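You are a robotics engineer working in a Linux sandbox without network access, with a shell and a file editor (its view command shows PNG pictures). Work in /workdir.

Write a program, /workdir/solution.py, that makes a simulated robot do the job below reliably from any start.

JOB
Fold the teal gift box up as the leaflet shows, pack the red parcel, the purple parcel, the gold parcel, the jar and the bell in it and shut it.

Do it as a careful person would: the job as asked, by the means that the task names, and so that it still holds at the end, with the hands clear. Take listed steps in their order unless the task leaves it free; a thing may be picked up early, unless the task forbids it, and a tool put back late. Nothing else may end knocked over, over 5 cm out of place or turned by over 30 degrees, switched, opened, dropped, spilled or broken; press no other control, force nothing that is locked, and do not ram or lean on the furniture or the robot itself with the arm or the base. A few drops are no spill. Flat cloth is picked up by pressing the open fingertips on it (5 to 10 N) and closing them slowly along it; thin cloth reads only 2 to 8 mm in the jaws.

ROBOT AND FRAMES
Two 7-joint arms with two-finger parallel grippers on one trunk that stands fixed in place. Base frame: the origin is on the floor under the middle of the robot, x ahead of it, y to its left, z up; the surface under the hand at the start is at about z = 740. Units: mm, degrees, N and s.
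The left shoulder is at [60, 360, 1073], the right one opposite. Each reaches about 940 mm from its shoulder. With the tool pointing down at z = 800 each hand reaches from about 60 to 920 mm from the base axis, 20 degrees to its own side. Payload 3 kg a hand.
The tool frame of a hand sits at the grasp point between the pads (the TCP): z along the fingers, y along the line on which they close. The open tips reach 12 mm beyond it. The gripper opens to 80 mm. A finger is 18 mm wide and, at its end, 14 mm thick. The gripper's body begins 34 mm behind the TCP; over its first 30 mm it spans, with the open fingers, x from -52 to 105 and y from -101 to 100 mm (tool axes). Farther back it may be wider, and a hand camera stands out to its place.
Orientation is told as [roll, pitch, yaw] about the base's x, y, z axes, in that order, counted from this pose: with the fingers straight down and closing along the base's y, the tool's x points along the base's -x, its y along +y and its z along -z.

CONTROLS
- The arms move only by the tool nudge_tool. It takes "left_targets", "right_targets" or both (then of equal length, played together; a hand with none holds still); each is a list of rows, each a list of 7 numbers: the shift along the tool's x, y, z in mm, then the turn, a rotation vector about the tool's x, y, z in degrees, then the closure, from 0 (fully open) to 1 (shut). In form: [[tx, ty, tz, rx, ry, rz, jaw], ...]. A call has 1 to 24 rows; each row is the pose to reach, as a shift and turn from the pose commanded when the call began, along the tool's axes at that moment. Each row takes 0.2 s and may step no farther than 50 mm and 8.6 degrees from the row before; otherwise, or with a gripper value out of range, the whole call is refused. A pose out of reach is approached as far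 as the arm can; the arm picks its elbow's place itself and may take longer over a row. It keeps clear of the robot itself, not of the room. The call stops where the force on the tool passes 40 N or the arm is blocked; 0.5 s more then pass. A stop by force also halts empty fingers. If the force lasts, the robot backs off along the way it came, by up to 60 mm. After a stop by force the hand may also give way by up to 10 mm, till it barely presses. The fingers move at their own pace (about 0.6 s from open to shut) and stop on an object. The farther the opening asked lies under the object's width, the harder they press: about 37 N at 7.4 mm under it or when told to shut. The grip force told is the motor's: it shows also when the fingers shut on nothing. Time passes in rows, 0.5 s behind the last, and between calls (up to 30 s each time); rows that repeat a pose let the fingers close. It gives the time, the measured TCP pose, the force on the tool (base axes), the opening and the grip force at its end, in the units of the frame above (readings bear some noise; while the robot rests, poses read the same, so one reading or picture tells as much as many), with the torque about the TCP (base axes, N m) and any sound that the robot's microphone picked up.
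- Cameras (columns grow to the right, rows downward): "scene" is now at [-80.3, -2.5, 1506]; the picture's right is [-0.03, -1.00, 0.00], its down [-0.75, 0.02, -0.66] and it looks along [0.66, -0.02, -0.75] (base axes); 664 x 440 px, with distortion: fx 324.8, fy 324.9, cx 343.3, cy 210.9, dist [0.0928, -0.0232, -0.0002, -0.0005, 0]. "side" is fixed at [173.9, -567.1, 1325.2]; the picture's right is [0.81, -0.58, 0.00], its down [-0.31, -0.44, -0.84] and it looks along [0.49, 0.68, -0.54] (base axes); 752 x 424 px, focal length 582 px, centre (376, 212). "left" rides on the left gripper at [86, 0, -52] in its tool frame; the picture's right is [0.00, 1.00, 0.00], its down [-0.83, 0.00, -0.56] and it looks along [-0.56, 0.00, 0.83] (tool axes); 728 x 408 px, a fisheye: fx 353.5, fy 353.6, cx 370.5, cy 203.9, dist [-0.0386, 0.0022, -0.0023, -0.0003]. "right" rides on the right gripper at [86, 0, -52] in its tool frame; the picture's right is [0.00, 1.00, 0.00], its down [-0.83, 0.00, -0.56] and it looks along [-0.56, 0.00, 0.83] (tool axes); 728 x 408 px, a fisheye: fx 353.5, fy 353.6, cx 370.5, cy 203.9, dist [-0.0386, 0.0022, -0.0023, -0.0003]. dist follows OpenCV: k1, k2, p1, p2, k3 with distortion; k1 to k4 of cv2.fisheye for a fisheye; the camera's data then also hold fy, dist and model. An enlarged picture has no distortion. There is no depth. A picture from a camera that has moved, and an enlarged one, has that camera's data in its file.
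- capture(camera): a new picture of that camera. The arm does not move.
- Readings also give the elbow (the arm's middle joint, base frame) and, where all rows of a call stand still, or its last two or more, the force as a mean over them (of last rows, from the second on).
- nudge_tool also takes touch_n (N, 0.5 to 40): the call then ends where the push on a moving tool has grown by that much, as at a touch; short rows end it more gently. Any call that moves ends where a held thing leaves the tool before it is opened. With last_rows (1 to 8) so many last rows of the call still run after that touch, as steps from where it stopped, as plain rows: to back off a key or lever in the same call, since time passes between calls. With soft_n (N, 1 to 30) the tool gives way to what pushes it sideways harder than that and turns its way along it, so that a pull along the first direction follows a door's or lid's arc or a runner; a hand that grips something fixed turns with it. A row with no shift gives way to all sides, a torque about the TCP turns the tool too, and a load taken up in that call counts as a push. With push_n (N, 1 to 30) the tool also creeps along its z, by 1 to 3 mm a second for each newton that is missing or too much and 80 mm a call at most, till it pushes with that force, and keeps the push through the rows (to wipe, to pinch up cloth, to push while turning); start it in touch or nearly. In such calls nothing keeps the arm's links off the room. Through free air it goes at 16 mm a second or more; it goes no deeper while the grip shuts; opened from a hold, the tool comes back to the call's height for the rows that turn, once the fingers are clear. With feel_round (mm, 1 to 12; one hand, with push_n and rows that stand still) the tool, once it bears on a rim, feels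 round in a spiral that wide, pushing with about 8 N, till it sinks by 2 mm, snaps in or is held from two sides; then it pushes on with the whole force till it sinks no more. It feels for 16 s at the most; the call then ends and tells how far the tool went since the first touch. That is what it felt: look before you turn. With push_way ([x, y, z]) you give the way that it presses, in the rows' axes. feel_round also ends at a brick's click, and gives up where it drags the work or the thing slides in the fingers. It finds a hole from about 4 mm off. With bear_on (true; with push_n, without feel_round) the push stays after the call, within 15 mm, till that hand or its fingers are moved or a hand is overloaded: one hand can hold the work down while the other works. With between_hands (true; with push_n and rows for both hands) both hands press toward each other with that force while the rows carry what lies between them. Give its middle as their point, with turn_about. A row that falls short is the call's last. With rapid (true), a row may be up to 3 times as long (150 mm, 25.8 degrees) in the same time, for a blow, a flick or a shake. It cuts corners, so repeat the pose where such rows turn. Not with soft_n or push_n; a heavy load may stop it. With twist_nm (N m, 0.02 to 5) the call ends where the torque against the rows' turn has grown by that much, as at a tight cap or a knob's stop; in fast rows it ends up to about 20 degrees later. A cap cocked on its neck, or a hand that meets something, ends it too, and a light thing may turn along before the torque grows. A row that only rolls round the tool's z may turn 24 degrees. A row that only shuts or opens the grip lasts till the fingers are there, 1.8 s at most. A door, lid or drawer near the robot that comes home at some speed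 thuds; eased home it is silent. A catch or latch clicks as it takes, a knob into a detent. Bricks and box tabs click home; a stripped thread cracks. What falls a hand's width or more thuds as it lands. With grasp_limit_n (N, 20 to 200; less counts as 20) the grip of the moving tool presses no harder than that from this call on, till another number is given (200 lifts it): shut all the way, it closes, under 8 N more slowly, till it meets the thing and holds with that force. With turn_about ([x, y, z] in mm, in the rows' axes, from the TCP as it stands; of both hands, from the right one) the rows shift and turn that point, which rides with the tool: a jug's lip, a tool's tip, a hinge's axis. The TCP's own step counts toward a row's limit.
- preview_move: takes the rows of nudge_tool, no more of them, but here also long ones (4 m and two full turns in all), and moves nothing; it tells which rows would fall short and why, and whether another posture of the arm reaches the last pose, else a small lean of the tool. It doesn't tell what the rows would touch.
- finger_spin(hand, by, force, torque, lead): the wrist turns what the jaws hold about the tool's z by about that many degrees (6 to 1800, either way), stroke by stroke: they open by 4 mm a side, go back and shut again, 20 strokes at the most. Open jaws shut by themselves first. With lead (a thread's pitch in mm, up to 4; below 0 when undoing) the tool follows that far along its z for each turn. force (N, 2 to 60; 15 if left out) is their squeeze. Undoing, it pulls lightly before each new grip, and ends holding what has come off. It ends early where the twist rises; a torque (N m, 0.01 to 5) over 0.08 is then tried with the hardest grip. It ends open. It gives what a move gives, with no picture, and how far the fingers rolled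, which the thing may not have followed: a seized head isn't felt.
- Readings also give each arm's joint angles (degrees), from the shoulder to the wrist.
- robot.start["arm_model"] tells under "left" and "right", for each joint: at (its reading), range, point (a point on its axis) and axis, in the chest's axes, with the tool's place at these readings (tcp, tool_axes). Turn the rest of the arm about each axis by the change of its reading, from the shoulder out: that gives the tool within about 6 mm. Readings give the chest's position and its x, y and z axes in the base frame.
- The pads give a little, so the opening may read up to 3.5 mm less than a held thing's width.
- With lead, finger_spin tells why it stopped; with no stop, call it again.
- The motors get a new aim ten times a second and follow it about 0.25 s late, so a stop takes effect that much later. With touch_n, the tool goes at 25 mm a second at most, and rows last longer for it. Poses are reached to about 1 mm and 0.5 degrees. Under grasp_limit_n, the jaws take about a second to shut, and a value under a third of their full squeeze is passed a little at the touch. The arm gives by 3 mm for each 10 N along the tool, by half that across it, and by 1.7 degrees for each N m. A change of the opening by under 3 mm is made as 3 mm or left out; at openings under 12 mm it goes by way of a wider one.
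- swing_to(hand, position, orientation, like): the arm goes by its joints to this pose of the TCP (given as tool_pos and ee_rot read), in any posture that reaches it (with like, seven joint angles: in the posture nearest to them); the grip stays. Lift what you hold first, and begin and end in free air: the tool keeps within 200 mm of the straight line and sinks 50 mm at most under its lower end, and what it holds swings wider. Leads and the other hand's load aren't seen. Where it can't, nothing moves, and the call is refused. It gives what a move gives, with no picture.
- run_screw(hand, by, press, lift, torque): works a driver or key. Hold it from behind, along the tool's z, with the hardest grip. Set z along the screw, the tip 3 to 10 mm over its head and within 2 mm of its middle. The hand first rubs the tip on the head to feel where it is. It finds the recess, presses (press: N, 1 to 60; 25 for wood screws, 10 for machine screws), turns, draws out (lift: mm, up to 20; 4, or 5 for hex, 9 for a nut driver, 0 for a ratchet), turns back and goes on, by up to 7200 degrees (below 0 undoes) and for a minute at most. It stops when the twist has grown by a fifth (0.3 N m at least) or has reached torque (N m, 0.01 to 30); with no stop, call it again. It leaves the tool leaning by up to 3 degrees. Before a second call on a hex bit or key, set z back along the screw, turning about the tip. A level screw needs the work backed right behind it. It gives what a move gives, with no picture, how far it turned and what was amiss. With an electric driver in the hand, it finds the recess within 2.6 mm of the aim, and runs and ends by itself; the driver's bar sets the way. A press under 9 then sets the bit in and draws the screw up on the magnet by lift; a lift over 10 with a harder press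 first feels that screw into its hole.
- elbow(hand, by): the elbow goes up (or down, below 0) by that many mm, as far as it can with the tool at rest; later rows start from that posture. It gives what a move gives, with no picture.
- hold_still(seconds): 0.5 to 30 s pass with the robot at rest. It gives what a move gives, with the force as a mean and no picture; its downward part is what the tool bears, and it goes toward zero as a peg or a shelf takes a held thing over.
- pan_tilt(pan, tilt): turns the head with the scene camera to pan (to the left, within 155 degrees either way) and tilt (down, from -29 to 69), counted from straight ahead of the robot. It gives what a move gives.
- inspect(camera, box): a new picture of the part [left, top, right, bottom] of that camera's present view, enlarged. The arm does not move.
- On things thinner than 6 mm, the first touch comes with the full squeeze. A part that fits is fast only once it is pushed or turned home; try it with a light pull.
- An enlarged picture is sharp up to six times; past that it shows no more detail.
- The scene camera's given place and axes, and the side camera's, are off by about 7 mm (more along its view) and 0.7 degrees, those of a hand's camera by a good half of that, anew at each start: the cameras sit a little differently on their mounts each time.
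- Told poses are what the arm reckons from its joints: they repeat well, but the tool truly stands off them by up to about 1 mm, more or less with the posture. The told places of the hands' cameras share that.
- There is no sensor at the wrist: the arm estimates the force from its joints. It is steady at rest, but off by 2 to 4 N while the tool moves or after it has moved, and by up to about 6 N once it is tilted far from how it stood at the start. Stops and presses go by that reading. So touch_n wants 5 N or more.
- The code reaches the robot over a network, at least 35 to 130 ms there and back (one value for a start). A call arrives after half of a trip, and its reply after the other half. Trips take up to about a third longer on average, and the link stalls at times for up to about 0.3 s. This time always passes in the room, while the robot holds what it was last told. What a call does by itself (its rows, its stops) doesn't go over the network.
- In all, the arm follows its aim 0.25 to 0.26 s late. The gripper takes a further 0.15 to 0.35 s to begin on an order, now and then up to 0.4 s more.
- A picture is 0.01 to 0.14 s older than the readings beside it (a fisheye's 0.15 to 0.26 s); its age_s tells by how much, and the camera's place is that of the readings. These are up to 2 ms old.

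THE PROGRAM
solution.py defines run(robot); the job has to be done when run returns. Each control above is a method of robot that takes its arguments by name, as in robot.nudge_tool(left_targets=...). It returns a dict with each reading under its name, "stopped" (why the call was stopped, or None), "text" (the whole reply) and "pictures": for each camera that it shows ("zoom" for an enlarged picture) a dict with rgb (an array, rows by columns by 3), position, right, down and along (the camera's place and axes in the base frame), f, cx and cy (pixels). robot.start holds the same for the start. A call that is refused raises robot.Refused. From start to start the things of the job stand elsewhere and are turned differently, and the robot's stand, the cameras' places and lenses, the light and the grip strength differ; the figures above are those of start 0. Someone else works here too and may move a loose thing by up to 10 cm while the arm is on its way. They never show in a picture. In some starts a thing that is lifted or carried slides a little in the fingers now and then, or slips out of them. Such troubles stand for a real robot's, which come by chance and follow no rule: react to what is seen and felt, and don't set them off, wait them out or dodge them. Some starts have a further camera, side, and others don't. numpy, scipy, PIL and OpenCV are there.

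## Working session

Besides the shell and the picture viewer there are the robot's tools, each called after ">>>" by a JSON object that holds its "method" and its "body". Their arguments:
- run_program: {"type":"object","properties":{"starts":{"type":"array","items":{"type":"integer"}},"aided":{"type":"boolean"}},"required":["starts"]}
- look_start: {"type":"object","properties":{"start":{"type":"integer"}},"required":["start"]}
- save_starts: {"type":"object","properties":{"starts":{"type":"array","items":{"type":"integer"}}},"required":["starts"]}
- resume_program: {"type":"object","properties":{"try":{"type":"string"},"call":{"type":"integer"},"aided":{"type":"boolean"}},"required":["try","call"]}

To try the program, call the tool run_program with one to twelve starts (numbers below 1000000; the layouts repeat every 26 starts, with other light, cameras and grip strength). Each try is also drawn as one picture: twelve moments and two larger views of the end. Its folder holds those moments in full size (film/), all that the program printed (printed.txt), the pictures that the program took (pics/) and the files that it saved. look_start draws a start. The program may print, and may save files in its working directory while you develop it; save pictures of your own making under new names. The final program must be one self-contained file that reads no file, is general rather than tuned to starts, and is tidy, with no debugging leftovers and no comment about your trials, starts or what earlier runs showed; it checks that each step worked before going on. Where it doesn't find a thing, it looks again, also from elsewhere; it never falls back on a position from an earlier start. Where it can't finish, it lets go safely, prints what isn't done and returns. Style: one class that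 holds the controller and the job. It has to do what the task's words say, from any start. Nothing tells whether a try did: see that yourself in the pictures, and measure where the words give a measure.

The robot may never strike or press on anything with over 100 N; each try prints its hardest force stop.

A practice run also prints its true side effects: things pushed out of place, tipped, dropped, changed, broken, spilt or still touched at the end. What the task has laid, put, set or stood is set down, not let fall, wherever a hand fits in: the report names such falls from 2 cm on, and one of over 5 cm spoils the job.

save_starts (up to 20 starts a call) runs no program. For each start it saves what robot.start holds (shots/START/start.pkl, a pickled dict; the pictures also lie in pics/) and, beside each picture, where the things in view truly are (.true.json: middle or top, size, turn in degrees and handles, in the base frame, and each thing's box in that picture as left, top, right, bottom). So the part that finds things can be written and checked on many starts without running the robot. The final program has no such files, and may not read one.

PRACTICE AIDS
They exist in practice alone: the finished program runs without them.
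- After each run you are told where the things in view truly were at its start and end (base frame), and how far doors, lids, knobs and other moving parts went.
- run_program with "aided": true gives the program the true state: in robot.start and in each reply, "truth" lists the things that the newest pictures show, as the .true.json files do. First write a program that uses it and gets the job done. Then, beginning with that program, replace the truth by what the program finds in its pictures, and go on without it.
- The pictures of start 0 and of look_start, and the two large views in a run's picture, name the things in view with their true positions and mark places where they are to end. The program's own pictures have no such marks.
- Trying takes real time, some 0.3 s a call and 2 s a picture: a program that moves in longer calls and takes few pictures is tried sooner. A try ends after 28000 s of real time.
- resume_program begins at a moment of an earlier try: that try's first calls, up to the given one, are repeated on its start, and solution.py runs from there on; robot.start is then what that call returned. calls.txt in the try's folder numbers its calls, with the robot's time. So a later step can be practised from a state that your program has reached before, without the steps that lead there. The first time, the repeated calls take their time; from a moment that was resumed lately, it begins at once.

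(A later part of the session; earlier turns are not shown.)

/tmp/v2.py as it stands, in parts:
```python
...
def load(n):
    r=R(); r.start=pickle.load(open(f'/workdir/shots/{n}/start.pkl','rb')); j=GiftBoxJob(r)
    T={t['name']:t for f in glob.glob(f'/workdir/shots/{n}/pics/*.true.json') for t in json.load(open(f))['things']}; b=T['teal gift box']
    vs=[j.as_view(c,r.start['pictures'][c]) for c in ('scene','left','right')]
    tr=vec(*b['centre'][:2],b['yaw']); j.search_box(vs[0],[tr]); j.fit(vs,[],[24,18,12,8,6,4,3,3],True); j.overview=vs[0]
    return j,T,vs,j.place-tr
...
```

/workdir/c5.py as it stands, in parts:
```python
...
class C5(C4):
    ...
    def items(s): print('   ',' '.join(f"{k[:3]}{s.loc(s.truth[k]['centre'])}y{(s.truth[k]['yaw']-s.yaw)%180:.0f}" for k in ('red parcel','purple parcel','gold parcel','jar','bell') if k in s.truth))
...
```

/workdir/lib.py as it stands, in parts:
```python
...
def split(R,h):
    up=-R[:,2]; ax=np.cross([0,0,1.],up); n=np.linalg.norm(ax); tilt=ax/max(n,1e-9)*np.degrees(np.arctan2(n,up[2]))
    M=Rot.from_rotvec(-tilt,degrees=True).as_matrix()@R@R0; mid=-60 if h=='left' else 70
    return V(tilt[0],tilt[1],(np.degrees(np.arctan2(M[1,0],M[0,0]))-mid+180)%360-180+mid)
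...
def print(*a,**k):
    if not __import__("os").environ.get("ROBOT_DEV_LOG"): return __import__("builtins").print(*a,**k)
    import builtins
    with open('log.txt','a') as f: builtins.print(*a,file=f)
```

```bash
cd /workdir; cat > f <<'EOF'
#!/bin/bash
# ./f run_start from to [keep joints]: per-call log
d=$(ls -d /workdir/runs/$(printf %03d ${1%_*})_start${1#*_}); awk -v a=$2 -v b=$3 '{n=substr($1,2)+0} /^ *#/ && n>=a && n<=b' $d/full.txt | { if [ -z "$4" ]; then sed 's/ q([^)]*)//g'; else cat; fi; } | sed 's/  */ /g; s/stopped in //; s/; the commanded.*//' | cut -c1-210
EOF
chmod +x f; ./f 75_0 145 160; echo; ./f 75_2 144 163; echo; ./f 75_10 214 232; echo; ./f 75_5 143 151
```

```text
#145 t264 raise_front:885 R(29 -146 134) F(1 0 -1) w80.1 g0 LB89 BW0 IW1 LS92 WT1 LID0 FW43 LW1 RB91
#146 t267 roll_front:901 R(33 -100 96) F(-1 -3 -2) w36.4 g0 LB89 IW3 BW0 WT4 FW90 RF90 LS92 LID0 LW1
#147 t269 roll_front:907 R(33 -66 68) F(1 -7 3) w35.8 g0 WT59 IW13 LB89 FW91 BW0 RF101 LS92 LID-0 RS92
#148 t270 roll_front:907 R(32 -62 55) F(3 -3 5) w36.4 g0 WT83 IW10 FW91 LB89 BW0 RF101 LS92 RS92 LID-0
#149 t271 roll_front:907 R(32 -62 50) F(6 -5 20) w36.7 g0 WT93 IW13 FW91 LB89 BW0 RF101 LS92 RS92 LID-0
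#150 t272 roll_front:907 R(33 -59 34) F(1 3 5) w36.7 g1 IW41 WT98 FW91 LB89 BW0 RF93 LS92 RS92 LID0
#151 t273 fold_front:947 L(-50 82 100) F(-2 1 -0) w80.1 g0 IW40 WT98 FW91 RF93 LB89 RS92 BW0 LF92 LS92
#152 t275 fold_front:948 L(-221 60 142) F(1 0 1) w80.1 g0 IW39 WT98 FW91 RF92 RS92 LF92 RB91 LS92 BW-0
#153 t277 lock_front:917 R(30 -62 28) F(0 -1 0) w20.7 g27 IW63 FW89 WT95 RF90 RS92 LF90 RB90 LS92 BW0
 #153 lock_front:917 STOP row 7 (right hand): the held thing left the tool
#154 t278 lock_front:917 R(29 -62 28) F(3 0 7) w20.7 g27 IW64 FW89 WT95 RF90 RS92 LF90 RB90 LS92 BW0
#155 t280 lock_front:919 R(29 -66 28) F(-1 4 8) w20.4 g36 IW67 FW89 WT92 RF90 RS92 LF90 RB90 LS92 BW0
#156 t281 lock_front:924 R(29 -68 28) F(1 -1 7) w14.0 g35 FW89 IW94 WT75 RF90 RS92 LF90 RB90 LS92 BW-1
#157 t283 lock_front:924 R(29 -66 29) F(-1 0 9) w11.8 g36 IW108 FW90 WT72 RF90 RS92 LF90 RB90 LS92 BW0
#158 t285 lock_front:924 R(29 -72 28) F(-1 1 5) w9.0 g26 IW108 FW90 WT72 RF90 RS92 LF90 RB90 LB89 LS92
#159 t286 lock_front:927 R(29 -68 28) F(2 1 11) w9.2 g15 IW105 FW90 WT75 RF90 RS92 LF90 RB90 LS92 BW-0
#160 t288 lock_front:930 R(29 -67 23) F(3 2 19) w9.5 g16 heard: click, click FW90 IW99 WT81 RF90 LF90 RS92 RB90 LS92 BW-0

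#144 t259 raise_front:885 R(29 -146 134) F(1 -0 -1) w79.7 g0 LB89 BW0 IW1 LS92 WT1 LID0 FW43 LW1 RB89
#145 t262 roll_front:901 R(33 -100 97) F(2 -4 -1) w36.7 g0 LB89 IW4 BW0 WT5 FW90 RF90 LS92 LID0 LW1
#146 t263 roll_front:907 R(32 -66 69) F(1 -7 3) w36.4 g0 WT56 IW12 LB89 FW91 BW0 RF102 LS92 LID-0 RS92
#147 t264 roll_front:907 R(32 -63 57) F(1 -5 6) w36.7 g0 WT79 IW11 FW91 LB89 BW0 RF102 LS92 RS92 LID-0
#148 t265 roll_front:907 R(32 -62 51) F(3 -4 15) w37.2 g0 WT92 IW11 FW91 LB89 BW0 RF102 LS92 RS92 LID-0
#149 t266 roll_front:907 R(32 -60 36) F(-0 -1 8) w37.6 g0 WT98 IW38 FW91 LB89 BW0 RF93 LS92 RS92 LID0
#150 t268 fold_front:947 L(-49 82 99) F(-1 -0 -2) w80.1 g0 IW36 WT98 FW91 RF93 LB89 RS92 BW0 LF93 LS92
#151 t269 fold_front:948 L(-220 59 142) F(-0 -0 -0) w80.1 g0 IW36 WT98 FW91 RF92 RS92 LF92 RB89 LS92 BW-0
#152 t271 lock_front:917 R(29 -60 31) F(0 0 1) w21.8 g6 IW56 FW91 WT99 RF91 RS92 LF91 RB88 LS92 BW0
 #152 lock_front:917 STOP row 6 (right hand): the held thing left the tool
#153 t272 lock_front:917 R(29 -60 31) F(-0 5 13) w21.8 g5 IW56 FW90 WT99 RF91 RS92 LF91 RB88 LS92 BW-0
#154 t273 lock_front:919 R(29 -65 30) F(-0 5 13) w20.6 g26 IW59 FW89 WT98 RF90 RS92 LF90 RB88 LS92 BW0
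#155 t275 lock_front:924 R(29 -69 30) F(2 -3 8) w19.0 g29 IW62 FW89 WT96 RF90 RS92 LF90 RB88 LS92 BW-1
#156 t277 lock_front:924 R(28 -63 32) F(0 -3 11) w23.1 g29 IW70 FW91 WT89 RF92 RS92 LF92 RB88 LS92 BW0
#157 t279 lock_front:924 R(28 -67 30) F(-2 -2 6) w15.0 g29 FW89 IW88 WT79 RF90 LF90 RS92 RB88 LS92 BW-1
#158 t281 lock_front:924 R(29 -64 31) F(-0 1 9) w18.2 g28 IW94 FW91 WT74 RF92 RS92 LF92 RB88 LS92 BW0
#159 t282 lock_front:924 R(28 -70 30) F(0 -3 8) w10.9 g28 IW105 FW90 WT70 RF90 LF90 RS92 RB88 LS92 LB89
#160 t283 lock_front:927 R(28 -68 30) F(-0 2 9) w11.1 g18 IW105 FW90 WT70 RF90 LF90 RS92 RB88 LS92 BW0
#161 t286 lock_front:930 R(28 -70 22) F(1 -1 15) w10.4 g16 FW90 IW108 WT70 RF90 LF90 RS92 RB88 LS92 BW0
#162 t287 lock_front:930 R(28 -70 21) F(4 -2 21) w10.4 g16 FW90 IW108 WT70 RF90 LF90 RS92 RB88 LS92 BW0
#163 t289 lock_front:932 R(30 -70 102) F(-0 -1 -1) w30.3 g2 IW78 FW86 WT66 RF90 RS92 LF90 LS92 LB89 RB88

#214 t356 raise_front:885 R(29 -146 134) F(1 1 -3) w80.0 g0 LB89 BW0 IW1 LS92 WT1 LID0 FW43 LW1 RB90
#215 t359 roll_front:901 R(33 -101 96) F(0 -2 -2) w36.8 g0 LB89 IW3 BW0 WT4 FW90 RF90 LS92 LID0 LW1
#216 t360 roll_front:907 R(32 -66 69) F(1 -3 1) w36.1 g0 WT58 IW12 LB89 FW91 BW0 RF102 LS92 LID-0 RS92
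#217 t361 roll_front:907 R(32 -62 56) F(2 -2 4) w37.0 g0 WT81 IW11 FW91 LB89 BW0 RF102 LS92 RS92 LID-0
#218 t362 roll_front:907 R(32 -61 50) F(6 -0 12) w37.5 g0 WT92 IW12 FW91 LB89 BW0 RF101 LS92 RS92 LID-0
#219 t363 roll_front:907 R(33 -59 35) F(2 4 4) w37.8 g1 IW38 WT98 FW91 LB89 BW0 RF93 LS92 RS92 LID0
#220 t364 fold_front:947 L(-50 82 100) F(-2 -0 -1) w80.0 g0 IW37 WT98 FW91 RF93 LB89 RS92 BW0 LF93 LS92
#221 t366 fold_front:948 L(-220 60 142) F(-1 -1 -1) w80.0 g0 IW35 WT98 FW91 RF92 RS92 LF92 RB90 BW0 LS92
#222 t368 lock_front:917 R(30 -61 30) F(2 2 -0) w22.3 g5 IW56 FW90 WT99 RF91 RS92 LF91 RB89 LS92 BW-0
 #222 lock_front:917 STOP row 7 (right hand): the held thing left the tool
#223 t369 lock_front:917 R(29 -62 29) F(5 3 11) w22.3 g6 IW56 FW90 WT99 RF91 RS92 LF91 RB89 LS92 BW-0
#224 t370 lock_front:919 R(29 -67 29) F(-0 5 6) w21.3 g19 IW59 FW90 WT98 RF90 RS92 LF90 RB89 LS92 BW0
#225 t372 lock_front:924 R(29 -69 28) F(3 -1 5) w19.9 g20 FW89 IW61 WT97 RF90 RS92 LF90 RB89 LS92 BW-1
#226 t373 lock_front:924 R(28 -63 30) F(0 1 8) w24.3 g21 IW68 FW90 WT90 RF90 RS92 LF90 RB89 LS92 BW0
#227 t375 lock_front:924 R(28 -67 29) F(0 -2 5) w18.6 g20 IW71 FW88 WT90 RF90 RS92 LF90 RB89 LS92 LB88
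#228 t377 lock_front:924 R(29 -64 31) F(3 -1 9) w22.6 g21 IW78 FW90 WT84 RF90 RS92 LF90 RB89 LS92 BW0
#229 t379 lock_front:924 R(28 -68 28) F(2 -2 4) w16.6 g20 IW82 FW88 WT83 RF90 RS92 LF90 RB89 LS92 LB88
#230 t381 lock_front:924 R(28 -64 31) F(3 0 8) w20.4 g21 IW88 FW91 WT77 RF90 RS92 LF90 RB89 LS92 BW0
#231 t382 lock_front:924 R(28 -69 29) F(1 1 4) w14.1 g20 IW94 FW89 WT76 RF90 RS92 LF90 RB89 LS92 LB88
#232 t384 lock_front:924 R(29 -66 29) F(3 -2 8) w17.8 g21 IW98 FW91 WT72 RF90 RS92 LF90 RB89 LS92 BW0

#143 t252 raise_front:883 R(29 -123 6) F(-0 -1 1) w79.9 g0 WT-0 FW0 IW-0 LB88 BW0 RF90 LS92 LID0 LF88
#144 t256 raise_front:884 R(32 -38 98) F(-0 -8 2) w79.9 g0 LB88 IW5 BW0 WT7 FW91 RF90 LS92 LID0 RS92
#145 t258 raise_front:885 R(29 -146 134) F(1 -2 1) w79.9 g0 LB88 BW0 IW1 WT1 LS92 LID0 FW44 LW1 RB89
#146 t261 roll_front:901 R(33 -101 96) F(0 -4 -1) w36.7 g0 LB88 IW5 BW0 WT6 FW91 RF90 LS92 LID0 LW1
#147 t263 roll_front:907 R(32 -66 68) F(0 -7 3) w36.4 g0 WT60 IW12 LB88 BW0 FW91 RF108 LS92 LID-0 RS92
#148 t264 roll_front:907 R(32 -62 56) F(1 -4 7) w37.1 g0 WT80 IW11 FW91 LB88 BW0 RF108 LS92 RS92 LID-0
#149 t264 roll_front:907 R(32 -61 52) F(3 -6 17) w37.4 g0 WT89 IW11 FW91 LB88 BW0 RF107 LS92 RS92 LID-0
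#150 t266 roll_front:907 R(31 -57 55) F(-1 -2 4) w37.1 g0 WT93 IW8 FW91 LB88 BW0 RF97 LS92 RS92 LID-0
 #150 roll_front:907 STOP row 2 (right hand): the force on the tool passed its limit at 43 N (the readings are from after the stop)
#151 t268 back_off:570 L(-57 84 136) F(0 -0 -2) w79.6 g0 WT92 IW8 FW91 RF91 RS92 LB88 LF91 BW0 RB89
```

```bash
cd /workdir; sed -i 's/cut -c1-210/cut -c1-${W:-130}/' f; ./f 75_0 227 250 | grep -v look; echo; ./f 75_9 16 33; echo;  ./f 75_10 111 117; echo; ./f 75_9 257 263; grep -h "parcel\|jar\|bell" runs/075_start9/full.txt | grep -v "^#\|!!" | head -12;  ./f 75_4 364 372
```

```text
#229 t424 put:1183 R(-4 -11 86) F(0 0 -3) w48.2 g10 WT81 IW98 FW89 LF90 BW40 RF90 LS92 LB89 RS92
#230 t424 put:1184 R(-4 6 67) F(-1 1 -2) w48.2 g10 WT81 IW98 FW89 BW40 LB89 LS92 LF90 RB90 RF90
#231 t426 put:1185 R(-4 7 37) F(-0 -0 -2) w48.2 g10 IW98 WT81 FW89 BW40 LB89 LS92 LF90 RB90 RF90
#232 t427 put:1186 R(-10 6 37) F(1 1 -2) w48.2 g10 IW98 WT81 FW89 BW40 LB89 LS92 LF90 RB90 RF90
#233 t428 put:1187 R(-4 7 34) F(1 -1 0) w48.2 g11 IW98 WT81 FW89 BW40 LB89 LS92 LF90 RB90 RF90
#234 t430 put:1190 R(-4 6 104) F(-0 -1 -3) w55.2 g0 WT81 IW98 FW89 BW40 LB89 LS92 LF90 RB90 RF90
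#235 t432 pack:1226 R(230 -10 142) F(-4 -1 -1) w60.2 g0 RS92 RF90 RB90 RW52 WT81 IW98 FW89 BW40 LID0
#235 t432 pack gold parcel
#236 t433 hover_present:1093 R(230 -10 150) F(-1 0 -2) w60.2 g0 RS92 RF90 RB90 RW52 WT81 IW98 FW89 BW40 LID0
#237 t435 hover_present:1094 R(373 205 150) F(-0 1 -2) w80.1 g0 RW52 RB90 RS92
#239 t437 pick:1145 R(373 206 60) F(0 1 -1) w72.0 g0 RW52 RB90 RS92
#240 t438 pick:1146 R(373 205 31) F(0 -0 0) w72.0 g0 RW52 RB90 RS92
#241 t440 pick:1147 R(373 205 31) F(0 -0 0) w56.0 g0 RW52 RB90 RS92
#242 t441 pick:1149 R(373 205 32) F(-0 -0 0) w48.2 g11 RW52 RB90 RS92
#243 t442 pick:1151 R(373 205 86) F(-0 0 -2) w48.2 g11 RW52 RB90 RS92
#244 t445 pack:1221 R(214 -10 87) F(1 1 -2) w48.2 g10 RS92 RF90 RB90 RW52 WT81 IW98 FW89 BW40 LID0
#247 t446 put:1183 R(65 -10 86) F(0 -1 -2) w48.2 g10 RS92 RF90 WT81 IW98 RB90 FW89 BW40 RW52 LF90
#248 t448 put:1184 R(65 6 67) F(-0 -1 -1) w48.2 g11 RS92 RB90 RF90 WT81 IW98 FW89 BW40 RW52 LID0
#249 t450 put:1185 R(65 7 41) F(1 -1 -3) w48.2 g10 RS92 RB90 RF90 IW98 WT81 FW89 BW40 RW52 LID0
 #249 put:1185 STOP row 6 (right hand): the force on the tool changed by as much as was asked
#250 t452 back_off:570 R(65 6 160) F(0 -1 -2) w56.0 g0 RS92 WT81 RB90 RF90 IW98 FW89 RW52 BW40 LID0
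#250 t452 pack gold parcel

#16 t19 rock -1 -1
#17 t22 rock:683 L(-146 0 14) F(-2 3 16) w50.8 g0 LS0 LB0 LF0 BW0 FW0 WT-0 LW0 IW-0 LID-0
#18 t23 rock:687 L(-143 -0 15) F(-1 -0 0) w43.9 g0 LS0 LB0 LF0 BW-0 FW0 WT-0 LW0 IW-0 LID0
#19 t25 rock:689 L(-143 -0 14) F(-3 4 20) w43.5 g10 LS0 LB0 LF0 BW0 FW0 WT-0 LW0 IW-0 LID-0
#20 t26 rock:693 L(-144 -1 14) F(-4 2 19) w41.5 g14 LS0 LB0 LF0 BW0 FW0 WT-0 LW0 IW-0 LID-0
#21 t30 rock:696 L(-130 -1 28) F(-2 1 17) w36.0 g0 LS10 LB0 LF0 FW0 BW0 WT-0 LW0 IW-0 LID-0
#22 t32 rock:698 L(-130 -1 28) F(-2 1 16) w36.0 g0 R(-132 -174 261) F(0 0 -1) w80.1 g0 LS10 LB0 LF0 FW0 BW0 WT-0 LW0 IW-0 LID-0
#23 t34 rock:699 L(-148 -1 23) F(-1 -1 1) w54.4 g0 LS10 LB0 LF0 FW0 BW0 LW0 WT-0 IW-0 LID-0
#24 t36 hover:637 L(-135 0 117) F(-0 -0 0) w54.4 g0 LS10 LB0 LF0 FW0 BW0 WT-0 LW0 IW-0 LID-0
 #25 look (604 193 27) d(-1 0 0) sh0.54 err(-0.7 -0.7 0.2) LS12/10
#27 t36 prise -1 -1
#28 t38 prise:713 L(-149 0 18) F(-1 -1 0) w28.4 g0 LS10 LB0 LF0 FW0 BW-0 LW0 WT-0 IW-0 LID0
#29 t40 prise:716 L(-154 -0 17) F(1 -1 2) w0.0 g26 LS3 LB0 LF0 LW0 FW0 BW-0 WT-0 IW-0 LID0
#30 t42 prise:717 L(-151 -0 45) F(-0 -1 -0) w0.0 g26 LS8 LB0 LF0 FW0 BW-0 LW0 WT-0 IW-0 LID0
#31 t44 back_off:570 L(-152 1 165) F(1 -2 -1) w8.0 g0 LS8 LB0 LF0 LW0 BW-0 FW0 WT-0 IW-0 LID0
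#32 t47 back_off:570 R(-143 -179 381) F(-1 1 1) w80.1 g0 LS8 LB0 LF0 LW0 BW-0 FW0 WT-0 IW-0 LID0
#33 t48 hover:637 L(-135 -1 116) F(0 -2 1) w54.1 g0 LS8 LB0 LF0 FW0 BW-0 LW0 WT-0 IW-0 LID0

#111 t165 rock 1 1
#112 t168 rock:683 R(146 0 14) F(4 -1 11) w50.2 g0 RS1 RB0 RF0 FW0 BW0 WT-0 RW1 IW-0 LID0
#113 t169 rock:687 R(143 0 15) F(2 1 0) w44.2 g0 RS1 RB0 RF0 FW0 BW-0 WT-0 RW1 IW-0 LID0
#114 t171 rock:689 R(143 1 14) F(8 -4 23) w43.9 g6 RS0 RB0 RF0 FW0 BW0 WT-0 RW1 IW-0 LID-0
#115 t176 rock:693 R(143 1 14) F(9 -4 23) w43.8 g12 RS0 RB0 RF0 FW0 BW0 WT-0 RW1 IW-0 LID-0
#116 t178 rock:696 R(139 1 18) F(4 -0 1) w38.5 g0 RS0 RB0 RF0 FW0 BW0 WT-0 RW1 IW-0 LID-0
 #116 rock:696 STOP row 6 (right hand): the force on the tool passed its limit at 40 N (the readings are from after the stop)
#117 t181 back_off:570 R(135 1 137) F(3 2 -2) w46.2 g0 RS0 RB0 RF0 FW0 BW0 WT-0 RW1 IW-0 LID-0

#257 t438 leave_tray:996 R(62 -71 96) F(-1 2 0) w40.1 g0 WT81 RF90 IW98 FW89 RS92 RB89 LF90 BW39 LS92
#257 t438 pack red parcel
#258 t439 hover_present:1093 R(62 -70 150) F(-0 1 -1) w40.1 g0 WT81 RF90 IW98 FW89 RS92 RB89 LF90 BW39 LS92
#259 t442 hover_present:1094 R(199 33 150) F(0 2 0) w80.1 g0 RS92 RW52 RB89 RF90 WT81 BW39 LID0 IW98 FW89
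#261 t444 pick:1145 R(203 35 58) F(-0 1 -0) w72.1 g0 RS92 RB89 RW52 RF90 BW39 WT81 IW98 FW89 LID0
#262 t445 pick:1146 R(202 35 45) F(-2 0 1) w72.1 g0 RS92 RB89 RW52 RF90 BW39 IW98 WT81 FW89 LID0
 #262 pick:1146 STOP row 5 (right hand): the force on the tool changed by as much as was asked
#263 t448 back_off:570 R(203 35 165) F(-1 1 1) w80.1 g0 RW52 RS92 RB89 RF90 LID0 WT81 BW39 IW98 FW89
#263 t448 pack red parcel
  red parcel (555 -39 183) err (-0 2) -1
  purple parcel (668 -164 36) err (2 4) -4
  gold parcel (446 -96 85) err (2 2) -0
  jar (765 -211 46) err (8 1) 46
  bell (561 -174 -6) err (3 3) -27
  red parcel (557 -43 7) err (3 0) -0
  red parcel (565 -103 181) err (2 -0) -1
  red parcel (566 -104 181) err (3 -1) -1
  purple parcel (668 -166 40) err (2 2) -0
#364 t584 tuck_flap:1305 L(14 90 47) F(-1 -1 0) w80.0 g0 FL59 BW90 WT82 LID67 IW97 FW89 RB90 RF90 LB90
#365 t586 tuck_flap:1306 L(14 88 47) F(-1 3 -0) w80.0 g0 R(25 -31 88) F(1 -4 3) w50.7 g2 BW90 FL117 LID67 WT82 IW97 FW89 RB90 RW89
#366 t587 tuck_flap:1308 L(14 88 47) F(-1 3 -1) w80.0 g0 R(25 -38 72) F(2 -6 6) w51.7 g5 BW90 FL113 WT82 LID78 IW97 FW89 RB90 RF90
#367 t589 tuck_flap:1309 L(15 86 46) F(-0 -2 0) w80.0 g0 R(26 -36 69) F(1 -0 4) w79.4 g0 BW90 FL97 LID78 WT82 IW97 FW89 RB90 RF90 
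#368 t590 tuck_flap:1310 L(15 88 47) F(-1 -2 1) w80.0 g0 R(25 -32 66) F(1 -3 7) w79.2 g0 BW88 LID91 WT82 FL89 IW97 FW89 RB90 RF90 
#369 t594 tuck_flap:1311 L(15 88 47) F(-1 -1 1) w80.0 g0 R(25 -32 66) F(0 -2 6) w79.4 g0 BW88 LID91 WT82 FL88 IW97 FW89 RB90 RF90 
#370 t595 tuck_flap:1312 R(26 -33 82) F(1 -1 0) w79.6 g0 BW88 LID91 WT82 FL88 IW97 FW89 RB90 RF90 RW88
 #370 tuck_flap:1312 STOP short by 19.0 mm and 2.0 degrees)
#371 t598 back_off:570 L(15 115 157) F(-1 -2 1) w80.0 g0 LID91 WT82 FL88 IW97 FW89 RF90 RW88 RS91 BW88
#372 t600 back_off:570 R(30 -29 171) F(0 -1 -1) w79.6 g0 LID91 WT82 BW88 FL88 IW97 FW89 RB90 RF90 RW88
 #372 back_off:570 STOP short by 14.0 mm and 0.0 degrees)
#372 t600 shut 
```

```bash
cd /workdir; ls runs/075_start9/pics | awk -F_ '$1>270 && $1<310' | grep png | tr '\n' ' '; python - <<'EOF'
import pickle
f=open('/workdir/runs/075_start9/trace.pkl','rb')
try:
    while 1:
        n,tag,name,k,r=pickle.load(f)
        if 282<=n<=295:
            T={t['name']:t for t in r.get('truth') or []}
            print(n,tag,r.get('time_s'),r.get('right_tool_pos'),[(k[:4],T[k]['centre'],T[k].get('yaw')) for k in ('teal gift box','red parcel') if k in T])
except EOFError: pass
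EOF
```

```text
288_zoom.png 289_left.png 290_right.png 293_zoom.png 294_left.png 295_right.png 301_right.png 307_right.png 282 put:1187 468.0 [543.5, 230.6, 779.1] [('teal', [518.0, 249.0, 741.0], -119.0), ('red ', [526.0, 230.0, 760.0], 0.0)]
283 put:1190 469.7 [542.8, 227.9, 843.5] [('teal', [518.0, 249.0, 741.0], -119.0), ('red ', [526.0, 230.0, 760.0], 0.0)]
284 pack:1226 471.9 [510.9, -72.7, 882.2] [('teal', [518.0, 249.0, 741.0], -119.0), ('red ', [526.0, 230.0, 760.0], 0.0)]
285 hover_present:1093 472.6 [511.2, -72.2, 890.5] [('teal', [518.0, 249.0, 741.0], -119.0), ('red ', [526.0, 230.0, 760.0], 0.0)]
286 hover_present:1094 474.4 [668.3, -164.8, 890.3] [('teal', [518.0, 249.0, 741.0], -119.0), ('red ', [526.0, 230.0, 760.0], 0.0)]
287 see_present:1075 None None [('teal', [518.0, 249.0, 741.0], -119.0), ('red ', [526.0, 230.0, 760.0], 0.0)]
288 pick:1145 475.8 [669.1, -166.5, 800.0] [('teal', [518.0, 249.0, 741.0], -119.0), ('red ', [526.0, 230.0, 760.0], 0.0)]
289 pick:1146 477.6 [668.5, -166.8, 771.3] [('teal', [518.0, 249.0, 741.0], -119.0), ('red ', [526.0, 230.0, 760.0], 0.0)]
290 pick:1147 478.9 [668.4, -166.8, 771.3] [('teal', [518.0, 249.0, 741.0], -119.0), ('red ', [526.0, 230.0, 760.0], 0.0)]
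291 pick:1149 480.2 [668.4, -166.8, 771.3] [('teal', [518.0, 249.0, 741.0], -119.0), ('red ', [526.0, 230.0, 760.0], 0.0)]
292 pick:1151 481.6 [668.6, -166.3, 828.1] [('teal', [518.0, 249.0, 741.0], -119.0), ('red ', [526.0, 230.0, 760.0], 0.0)]
293 pack:1221 483.5 [511.1, -57.5, 827.3] [('teal', [518.0, 249.0, 741.0], -119.0), ('red ', [526.0, 230.0, 760.0], 0.0)]
294 look:623 None None [('teal', [518.0, 249.0, 741.0], -119.0), ('red ', [526.0, 230.0, 760.0], 0.0)]
295 look:623 None None [('teal', [518.0, 249.0, 741.0], -119.0), ('red ', [526.0, 230.0, 760.0], 0.0)]
```

```bash
cd /workdir; python - <<'EOF'
import pickle
f=open('/workdir/runs/075_start9/trace.pkl','rb')
try:
    while 1:
        n,tag,name,k,r=pickle.load(f)
        if 255<=n<=282:
            T={t['name']:t for t in r.get('truth') or []}
            print(n,tag,r.get('time_s'),r.get('right_tool_pos'),r.get('right_wrist_force'),*[(T[k]['centre'][:2],T[k].get('yaw')) for k in ('teal gift box','red parcel') if k in T])
except EOFError: pass
EOF
grep -A12 "^#257 t438 pack" runs/075_start9/log.txt | head -3; sed -n 255,266p runs/075_start9/calls.txt | cut -c1-100
```

```text
255 take_tray:990 435.4 [414.9, 131.1, 764.4] [1.6, 1.4, 1.9] ([486.0, 191.0], -90.0) ([554.0, -43.0], 7.0)
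256 take_tray:993 436.8 [451.1, 98.0, 764.5] [1.2, 1.0, 0.4] ([522.0, 157.0], -90.0) ([554.0, -43.0], 7.0)
257 leave_tray:996 438.1 [451.2, 97.9, 836.5] [1.7, 1.2, 0.2] ([522.0, 158.0], -90.0) ([554.0, -43.0], 7.0)
258 hover_present:1093 439.1 [451.9, 98.0, 890.5] [1.0, 0.3, -0.6] ([522.0, 158.0], -90.0) ([554.0, -43.0], 7.0)
259 hover_present:1094 442.1 [554.7, -39.0, 890.0] [2.1, -0.1, 0.5] ([522.0, 158.0], -90.0) ([554.0, -43.0], 7.0)
260 see_present:1075 None None None ([522.0, 158.0], -90.0) ([554.0, -43.0], 7.0)
261 pick:1145 443.7 [556.4, -42.6, 798.3] [0.8, 0.5, -0.1] ([522.0, 158.0], -90.0) ([564.0, -103.0], 2.0)
262 pick:1146 445.3 [556.7, -42.1, 785.4] [0.4, 1.5, 1.3] ([522.0, 158.0], -90.0) ([563.0, -103.0], 2.0)
263 back_off:570 447.8 [556.8, -42.9, 904.7] [1.3, 1.3, 0.8] ([522.0, 158.0], -90.0) ([563.0, -103.0], 2.0)
264 hover_present:1093 448.6 [557.0, -42.9, 904.7] [1.2, 1.3, 0.9] ([522.0, 158.0], -90.0) ([563.0, -103.0], 2.0)
265 hover_present:1094 449.5 [556.2, -42.9, 890.2] [2.1, 1.9, -0.2] ([522.0, 158.0], -90.0) ([563.0, -103.0], 2.0)
266 see_present:1075 None None None ([522.0, 158.0], -90.0) ([563.0, -103.0], 2.0)
267 hover_present:1093 450.4 [556.1, -42.9, 890.1] [2.0, 1.9, 0.0] ([522.0, 158.0], -90.0) ([563.0, -103.0], 2.0)
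268 hover_present:1094 451.6 [564.8, -103.9, 890.4] [2.2, 1.1, 0.7] ([522.0, 158.0], -90.0) ([563.0, -103.0], 2.0)
269 see_present:1075 None None None ([522.0, 158.0], -90.0) ([563.0, -103.0], 2.0)
270 pick:1145 453.0 [581.5, -103.1, 799.6] [0.8, 1.7, -0.2] ([522.0, 158.0], -90.0) ([563.0, -103.0], 2.0)
271 pick:1146 454.8 [581.7, -103.4, 771.7] [1.7, 1.6, 1.4] ([522.0, 158.0], -90.0) ([563.0, -103.0], 2.0)
272 pick:1147 455.9 [581.7, -103.4, 771.8] [0.6, 0.6, 1.1] ([522.0, 158.0], -90.0) ([563.0, -103.0], 2.0)
273 pick:1149 458.2 [581.8, -103.3, 771.9] [0.2, 0.2, 4.0] ([522.0, 158.0], -90.0) ([563.0, -104.0], 2.0)
274 pick:1151 459.3 [580.8, -103.9, 827.2] [1.8, 2.1, 0.0] ([522.0, 158.0], -90.0) ([563.0, -105.0], 2.0)
275 pack:1221 460.9 [512.0, -55.2, 827.3] [2.8, 1.2, 0.9] ([522.0, 158.0], -90.0) ([495.0, -55.0], 0.0)
276 look:623 None None None ([522.0, 158.0], -90.0) ([495.0, -55.0], 0.0)
277 look:623 None None None ([522.0, 158.0], -90.0) ([495.0, -55.0], 0.0)
278 put:1183 463.4 [510.9, 229.5, 826.6] [0.9, -0.1, -0.8] ([517.0, 249.0], -119.0) ([494.0, 229.0], 0.0)
279 put:1184 464.3 [542.6, 228.7, 806.3] [0.6, 0.7, 0.5] ([517.0, 249.0], -119.0) ([525.0, 229.0], 0.0)
280 put:1185 466.1 [543.1, 229.9, 779.5] [0.9, -0.4, 3.3] ([517.0, 249.0], -119.0) ([525.0, 230.0], 0.0)
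281 put:1186 466.8 [543.2, 230.0, 779.5] [0.9, -0.5, 3.5] ([517.0, 249.0], -119.0) ([525.0, 230.0], 0.0)
282 put:1187 468.0 [543.5, 230.6, 779.1] [0.4, -0.7, 8.5] ([518.0, 249.0], -119.0) ([526.0, 230.0], 0.0)
#257 t438 pack red parcel
  #262 pick:1146 STOP stopped in row 5 (right hand): the force on the tool changed by as much as was asked; the commanded pose now lies on the row's line, as far 
!! pack: stopped in row 5 (right hand): the force on the tool changed by as much as was asked; the commanded pose now lies on the row's line, as far along as the tool got
255 435.4 s nudge_tool
256 436.8 s nudge_tool
257 438.1 s nudge_tool
258 439.1 s nudge_tool
259 442.1 s nudge_tool
260 442.1 s capture
261 443.7 s nudge_tool
262 445.3 s nudge_tool
263 447.8 s nudge_tool
264 448.6 s nudge_tool
265 449.5 s nudge_tool
266 449.6 s capture
```

```bash
cd /workdir; for d in runs/075_*; do echo $d; grep -h "rock:" $d/full.txt | grep -v STOP | awk '{printf "%s ",$0; if ($3=="rock:699") print ""}' | sed -E 's/q\([^)]*\)//g; s/ (LB|LF|RB|RF|BW|FW|WT|LW|RW|IW|LID)-?[0-9]+//g; s/#[0-9]+ t[0-9]+ rock:6//g; s/[LR]\([-0-9]+ [-0-9]+ ([0-9]+)\)/z\1/g; s/F\(([-0-9]+) [-0-9]+ ([-0-9]+)\)/F\1,\2/g; s/ 98 .* 99 z[^S]*S/ >/; s/ +/ /g'; done
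```

```text
runs/075_start0
83 z14 F-3,14 w50.7 g0 LS0 87 z15 F-0,1 w43.7 g1 LS0 89 z14 F-4,23 w43.4 g10 LS0 93 z14 F-3,23 w43.1 g18 LS0 96 z29 F-1,25 w40.3 g8 LS38 >17 
83 z14 F3,10 w50.4 g0 RS1 87 z15 F1,-2 w43.7 g0 RS0 89 z14 F6,26 w43.4 g11 RS0 93 z14 F6,26 w43.1 g19 RS0 96 z29 F4,23 w40.3 g9 RS38 >16 
runs/075_start10
83 z14 F-2,14 w50.5 g0 LS0 87 z15 F-1,-0 w43.6 g0 LS0 89 z14 F-4,23 w43.4 g6 LS0 93 z14 F-4,23 w43.2 g12 LS0 96 z28 F2,17 w35.5 g0 LS11 >11 
83 z14 F4,11 w50.2 g0 RS1 87 z15 F2,0 w44.2 g0 RS1 89 z14 F8,23 w43.9 g6 RS0 93 z14 F9,23 w43.8 g12 RS0 96 z18 F4,1 w38.5 g0 RS0 !! rock: stopped in row 6 (right hand): the force on the tool passed its limit at 40 N (the readings are from after the stop); the commanded pose is now the measured one 83 z14 F1,9 w51.0 g0 RS0 87 z14 F1,-1 w44.1 g0 RS0 89 z14 F7,26 w43.9 g6 RS0 93 z14 F7,25 w43.6 g13 RS0 96 z29 F8,21 w40.9 g7 RS38 >16 
runs/075_start2
83 z14 F-1,16 w50.8 g0 LS0 87 z14 F0,0 w43.9 g0 LS0 89 z14 F-2,22 w43.7 g8 LS0 93 z14 F-2,21 w42.5 g12 LS0 96 z29 F-2,20 w40.0 g6 LS37 >16 
83 z14 F4,11 w50.3 g0 RS1 87 z14 F1,0 w44.0 g0 RS0 89 z14 F5,22 w43.9 g8 RS0 93 z14 F5,22 w43.2 g17 RS0 96 z29 F2,20 w40.3 g8 RS38 >16 
runs/075_start4
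83 z14 F-3,18 w50.7 g0 LS0 87 z15 F-2,0 w43.9 g0 LS0 89 z14 F-4,21 w43.5 g9 LS0 93 z14 F-5,22 w42.4 g13 LS0 96 z29 F-6,19 w39.9 g6 LS37 >16 
83 z14 F3,8 w50.7 g0 RS1 87 z14 F1,-1 w43.7 g0 RS0 89 z14 F8,24 w43.3 g9 RS0 93 z14 F8,25 w43.1 g18 RS0 96 z28 F7,21 w40.3 g10 RS38 >16 
runs/075_start5
83 z14 F-1,16 w50.8 g0 LS0 87 z15 F-0,0 w43.9 g0 LS0 89 z14 F-2,22 w43.6 g8 LS0 93 z14 F-3,22 w42.1 g14 LS0 96 z29 F-6,19 w39.6 g6 LS37 >16 
83 z14 F0,11 w50.4 g0 RS1 87 z15 F0,3 w44.6 g0 RS1 89 z14 F6,24 w43.9 g12 RS0 93 z14 F5,23 w43.6 g17 RS0 96 z29 F2,23 w40.7 g8 RS38 >16 
runs/075_start9
83 z14 F-2,16 w50.8 g0 LS0 87 z15 F-1,0 w43.9 g0 LS0 89 z14 F-3,20 w43.5 g10 LS0 93 z14 F-4,19 w41.5 g14 LS0 96 z28 F-2,17 w36.0 g0 LS10 >10 
83 z14 F1,13 w50.8 g0 RS1 87 z14 F-2,1 w43.9 g0 RS1 89 z14 F3,20 w43.5 g10 RS0 93 z14 F4,19 w41.7 g15 RS0 96 z29 F3,19 w38.9 g5 RS37 >16 
```

```bash
cd /workdir; cat > tools/tr.py <<'EOF'
import pickle,sys,numpy as np
def load(run):
    a,b=run.split('_'); f=open(f'/workdir/runs/{int(a):03d}_start{b}/trace.pkl','rb'); L=[]
    try:
        while 1: L.append(pickle.load(f))
    except EOFError: return L
if __name__=='__main__':
    run,a,b,name=sys.argv[1:5]
    for n,tag,call,k,r in load(run):
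        T={t['name']:t for t in r.get('truth') or []}
        if int(a)<=n<=int(b) and 'right_tool_pos' in r and name in T:
            t=T[name]; print(n,tag,r['time_s'],np.round(r['right_tool_pos']),'rel',np.round(np.array(t['centre'])-r['right_tool_pos']),t.get('yaw'),t.get('size'),'w',r['right_gripper_width'],r['right_grip_force'],{k:v for k,v in t.items() if k in('tilt','tipped')})
EOF
python tools/tr.py 75_4 216 236 'red parcel' | sed 's/\. */ /g'; python tools/tr.py 75_4 244 248 'purple parcel'| sed 's/\. */ /g';  python tools/tr.py 75_4 297 311 'jar'| sed 's/\. */ /g'; cat /tmp/lay.py | head -20; python /tmp/lay.py | cut -c1-170; cat runs/075_start10/pics/003_*.json | head -c 600
```

```text
216 pick:1147 397 6 [482 -34 771 ] rel [ -1 -0 -14 ] -64 0 [101 0, 50 0, 34 0] w 56 0 0 0 {'tilt': 0}
217 pick:1149 399 2 [482 -33 772 ] rel [  0 0 -15 ] -65 0 [101 0, 50 0, 34 0] w 48 1 11 0 {'tilt': 0}
218 pick:1151 400 4 [482 -34 828 ] rel [ -0 -0 -16 ] -65 0 [101 0, 50 0, 34 0] w 48 1 10 8 {'tilt': 0}
219 pack:1221 401 6 [482 -12 827 ] rel [  1 -16 -70 ] -70 0 [101 0, 50 0, 34 0] w 46 4 0 1 {'tilt': 0}
220 back_off:570 404 1 [482 -13 948 ] rel [   1 -15 -191 ] -70 0 [101 0, 50 0, 34 0] w 54 3 0 0 {'tilt': 0}
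221 hover_present:1093 404 9 [482 -13 947 ] rel [   1 -15 -190 ] -70 0 [101 0, 50 0, 34 0] w 54 3 0 2 {'tilt': 0}
222 hover_present:1094 406 3 [483 -33 889 ] rel [   0 5 -132 ] -70 0 [101 0, 50 0, 34 0] w 80 0 0 0 {'tilt': 0}
224 pick:1145 407 8 [484 -27 799 ] rel [ -1 -1 -42 ] -70 0 [101 0, 50 0, 34 0] w 72 0 0 0 {'tilt': 0}
225 pick:1146 409 6 [485 -27 770 ] rel [ -2 -1 -13 ] -70 0 [101 0, 50 0, 34 0] w 72 0 0 1 {'tilt': 0}
226 pick:1147 410 9 [484 -28 771 ] rel [ -1 -0 -14 ] -70 0 [101 0, 50 0, 34 0] w 56 0 0 0 {'tilt': 0}
227 pick:1149 412 7 [484 -28 771 ] rel [ -0 0 -14 ] -71 0 [101 0, 50 0, 34 0] w 48 1 10 8 {'tilt': 0}
228 pick:1151 413 9 [484 -27 826 ] rel [  0 0 -14 ] -71 0 [101 0, 50 0, 34 0] w 48 1 11 1 {'tilt': 0}
229 pack:1221 417 5 [484 89 826 ] rel [  0 -0 -13 ] -180 0 [101 0, 50 0, 34 0] w 48 1 10 5 {'tilt': 0}
233 put:1183 419 6 [485 303 826 ] rel [  0 0 -13 ] 180 0 [101 0, 50 0, 34 0] w 48 1 10 5 {'tilt': 0}
234 put:1184 420 6 [500 303 806 ] rel [  0 0 -13 ] 180 0 [101 0, 50 0, 34 0] w 48 1 11 0 {'tilt': 0}
235 put:1185 422 3 [500 303 777 ] rel [  1 -0 -14 ] 180 0 [101 0, 50 0, 34 0] w 48 1 11 1 {'tilt': 0}
236 put:1186 423 1 [500 303 777 ] rel [  1 -0 -14 ] 180 0 [101 0, 50 0, 34 0] w 48 1 11 3 {'tilt': 0}
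244 pick:1146 434 3 [634 -62 770 ] rel [ -2 0 -13 ] -171 0 [101 0, 50 0, 34 0] w 72 0 0 1 {'tilt': 0}
245 pick:1147 435 7 [634 -62 770 ] rel [ -2 0 -13 ] -171 0 [101 0, 50 0, 34 0] w 56 0 0 1 {'tilt': 0}
246 pick:1149 437 1 [634 -62 771 ] rel [ -2 0 -14 ] -170 0 [101 0, 50 0, 34 0] w 48 1 10 9 {'tilt': 0}
247 pick:1151 438 2 [635 -63 826 ] rel [ -2 1 -70 ] -171 0 [101 0, 50 0, 34 0] w 44 6 0 0 {'tilt': 0}
248 back_off:570 440 8 [635 -63 946 ] rel [  -2 1 -189 ] -171 0 [101 0, 50 0, 34 0] w 52 4 0 1 {'tilt': 0}
297 pick:1149 497 3 [ 593 -154 770 ] rel [  0 0 -12 ] 86 0 [41 0, 41 0, 33 0] w 40 1 14 3 {'tilt': 0}
298 pick:1151 498 4 [ 593 -155 825 ] rel [ -0 -0 -13 ] 86 0 [41 0, 41 0, 33 0] w 40 1 15 0 {'tilt': 0}
299 pack:1221 500 8 [484 87 826 ] rel [  0 1 -14 ] 115 0 [41 0, 41 0, 33 0] w 40 1 14 4 {'tilt': 1}
307 put:1183 503 7 [485 281 826 ] rel [  0 0 -13 ] 115 0 [41 0, 41 0, 33 0] w 40 1 14 3 {'tilt': 1}
308 put:1184 504 7 [475 281 805 ] rel [ -0 0 -13 ] 115 0 [41 0, 41 0, 33 0] w 40 1 14 3 {'tilt': 1}
309 put:1185 506 5 [475 281 776 ] rel [ -0 1 -14 ] 115 0 [41 0, 41 0, 33 0] w 40 1 14 5 {'tilt': 1}
310 put:1186 507 2 [475 281 776 ] rel [ -0 1 -13 ] 115 0 [41 0, 41 0, 33 0] w 40 1 14 3 {'tilt': 1}
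311 put:1187 508 4 [476 281 773 ] rel [  0 1 -13 ] 115 0 [41 0, 41 0, 33 0] w 40 1 14 9 {'tilt': 0}
import sys; sys.path.insert(0,'/workdir')
import numpy as np,json,glob,pickle
for n in range(26):
    T={t['name']:t for f in glob.glob(f'/workdir/shots/{n}/pics/*.true.json') for t in json.load(open(f))['things']}; b=T['teal gift box']
    st=pickle.load(open(f'/workdir/shots/{n}/start.pkl','rb'))
    out=f"{n:2d} box {b['centre'][0]:.0f},{b['centre'][1]:.0f},{b['yaw']:.0f} |"
    for k in ('red parcel','purple parcel','gold parcel','jar','bell'):
        t=T[k]; c=np.array(t['centre'][:2]); d=c-(60,-360); r=np.hypot(*d); hd=np.degrees(np.arctan2(d[1],d[0]))
        out+=f" {k[:3]} {c[0]:.0f},{c[1]:.0f}"+(f" r{r:.0f}" if r>770 or r<330 else '')+(f" d{(t['yaw']-hd+90)%180-90:.0f}" if 'parcel' in k and (r>770 or r<330) else '')+';'
    print(out, np.round(st['left_tool_pos']).astype(int),np.round(st['right_tool_pos']).astype(int))
 0 box 568,123,4 | red 501,-100; pur 614,-102; gol 708,-207; jar 551,-200; bel 725,-69; [646 238 988] [ 641 -282 1008]
 1 box 667,306,4 | red 556,25; pur 682,33; gol 867,-4 r882 d4; jar 763,-117; bel 545,-74; [ 540  388 1021] [ 596 -171 1032]
 2 box 532,159,18 | red 470,-79; pur 808,-160 r774 d20; gol 656,-165; jar 466,-269; bel 437,-186; [ 634  207 1051] [ 547 -226 1007]
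 3 box 545,219,3 | red 388,-72; pur 519,-70; gol 682,-67; jar 721,-166; bel 488,-191; [506 243 991] [ 489 -217  989]
 4 box 588,320,-1 | red 481,-34; pur 633,-62; gol 603,37; jar 593,-154; bel 761,-71; [ 491  239 1078] [ 519 -184 1042]
 5 box 567,217,20 | red 529,-145; pur 636,-83; gol 775,-158; jar 431,-193; bel 480,-26; [ 572  190 1049] [ 520 -258  985]
 6 box 618,169,3 | red 604,-206; pur 589,-71; gol 847,-56 r844 d37; jar 496,-165; bel 738,-137; [577 193 975] [ 572 -264 1052]
 7 box 666,207,-28 | red 825,-292; pur 653,-138; gol 894,-152 r860 d63; jar 559,-95; bel 614,-244; [ 636  197 1005] [ 611 -268  982]
 8 box 702,175,4 | red 621,-204; pur 520,-185; gol 752,-160; jar 600,-60; bel 843,-145 r812; [ 591  242 1069] [ 511 -284 1028]
 9 box 598,191,27 | red 555,-41; pur 666,-168; gol 444,-98; jar 757,-212; bel 558,-177; [ 530  272 1048] [ 550 -197 1058]
10 box 603,225,27 | red 748,-289; pur 605,-95; gol 742,-109; jar 483,-126; bel 486,-238; [ 591  222 1068] [ 633 -236  988]
11 box 643,151,8 | red 519,-153; pur 649,-58; gol 903,-130 r874 d-37; jar 765,-83; bel 681,-208; [ 590  276 1044] [ 558 -228  994]
12 box 601,323,14 | red 496,24; pur 595,-87; gol 774,47 r822 d35; jar 817,-78 r808; bel 698,-48; [593 335 979] [ 574 -162 1069]
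13 box 402,179,19 | red 299,-54; pur 625,-159; gol 253,-198 r252 d54; jar 460,-80; bel 456,-173; [ 518  149 1019] [ 469 -324 1026]
14 box 557,154,14 | red 775,-287; pur 591,-122; gol 717,-150; jar 520,-267; bel 820,-150 r788; [ 534  215 1058] [ 552 -303 1062]
15 box 712,212,17 | red 594,-11; pur 690,-199; gol 812,-119 r790 d36; jar 731,-17; bel 603,-94; [ 544  318 1029] [ 540 -241 1035]
16 box 494,215,-5 | red 560,-41; pur 629,-195; gol 670,-65; jar 416,-87; bel 771,-152; [630 215 986] [ 635 -235 1042]
17 box 674,111,7 | red 553,-191; pur 681,-176; gol 566,-303; jar 681,-283; bel 788,-197; [508 123 975] [ 546 -341 1013]
18 box 629,172,28 | red 530,-164; pur 652,-197; gol 758,-132; jar 757,-26 r773; bel 772,-255; [512 236 990] [ 562 -216 1007]
19 box 709,256,23 | red 593,-125; pur 686,-49; gol 787,-179; jar 781,-78 r774; bel 578,6; [ 578  251 1059] [ 612 -205 1024]
20 box 716,222,-1 | red 679,-84; pur 697,-227; gol 885,-185 r843 d-41; jar 613,-191; bel 778,-214; [ 589  175 1070] [ 606 -277 1021]
21 box 656,169,-29 | red 548,-86; pur 646,-215; gol 792,-71 r787 d11; jar 526,-219; bel 684,-89; [524 246 973] [ 448 -253 1071]
22 box 624,137,13 | red 517,-176; pur 592,-138; gol 789,-227; jar 443,-190; bel 695,-138; [ 562  195 1068] [ 583 -319  973]
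23 box 633,214,22 | red 582,-161; pur 603,-67; gol 734,-91; jar 815,-199 r772; bel 481,-179; [ 540  232 1023] [ 595 -211 1044]
24 box 567,182,1 | red 500,-109; pur 672,-56; gol 770,-175; jar 616,-144; bel 605,-213; [ 625  306 1027] [ 574 -233 1003]
25 box 573,236,-13 | red 411,-97; pur 515,-11; gol 564,-154; jar 398,36; bel 708,-40; [ 463  270 1054] [ 569 -204 1035]cat: 'runs/075_start10/pics/003_*.json': No such file or directory
```

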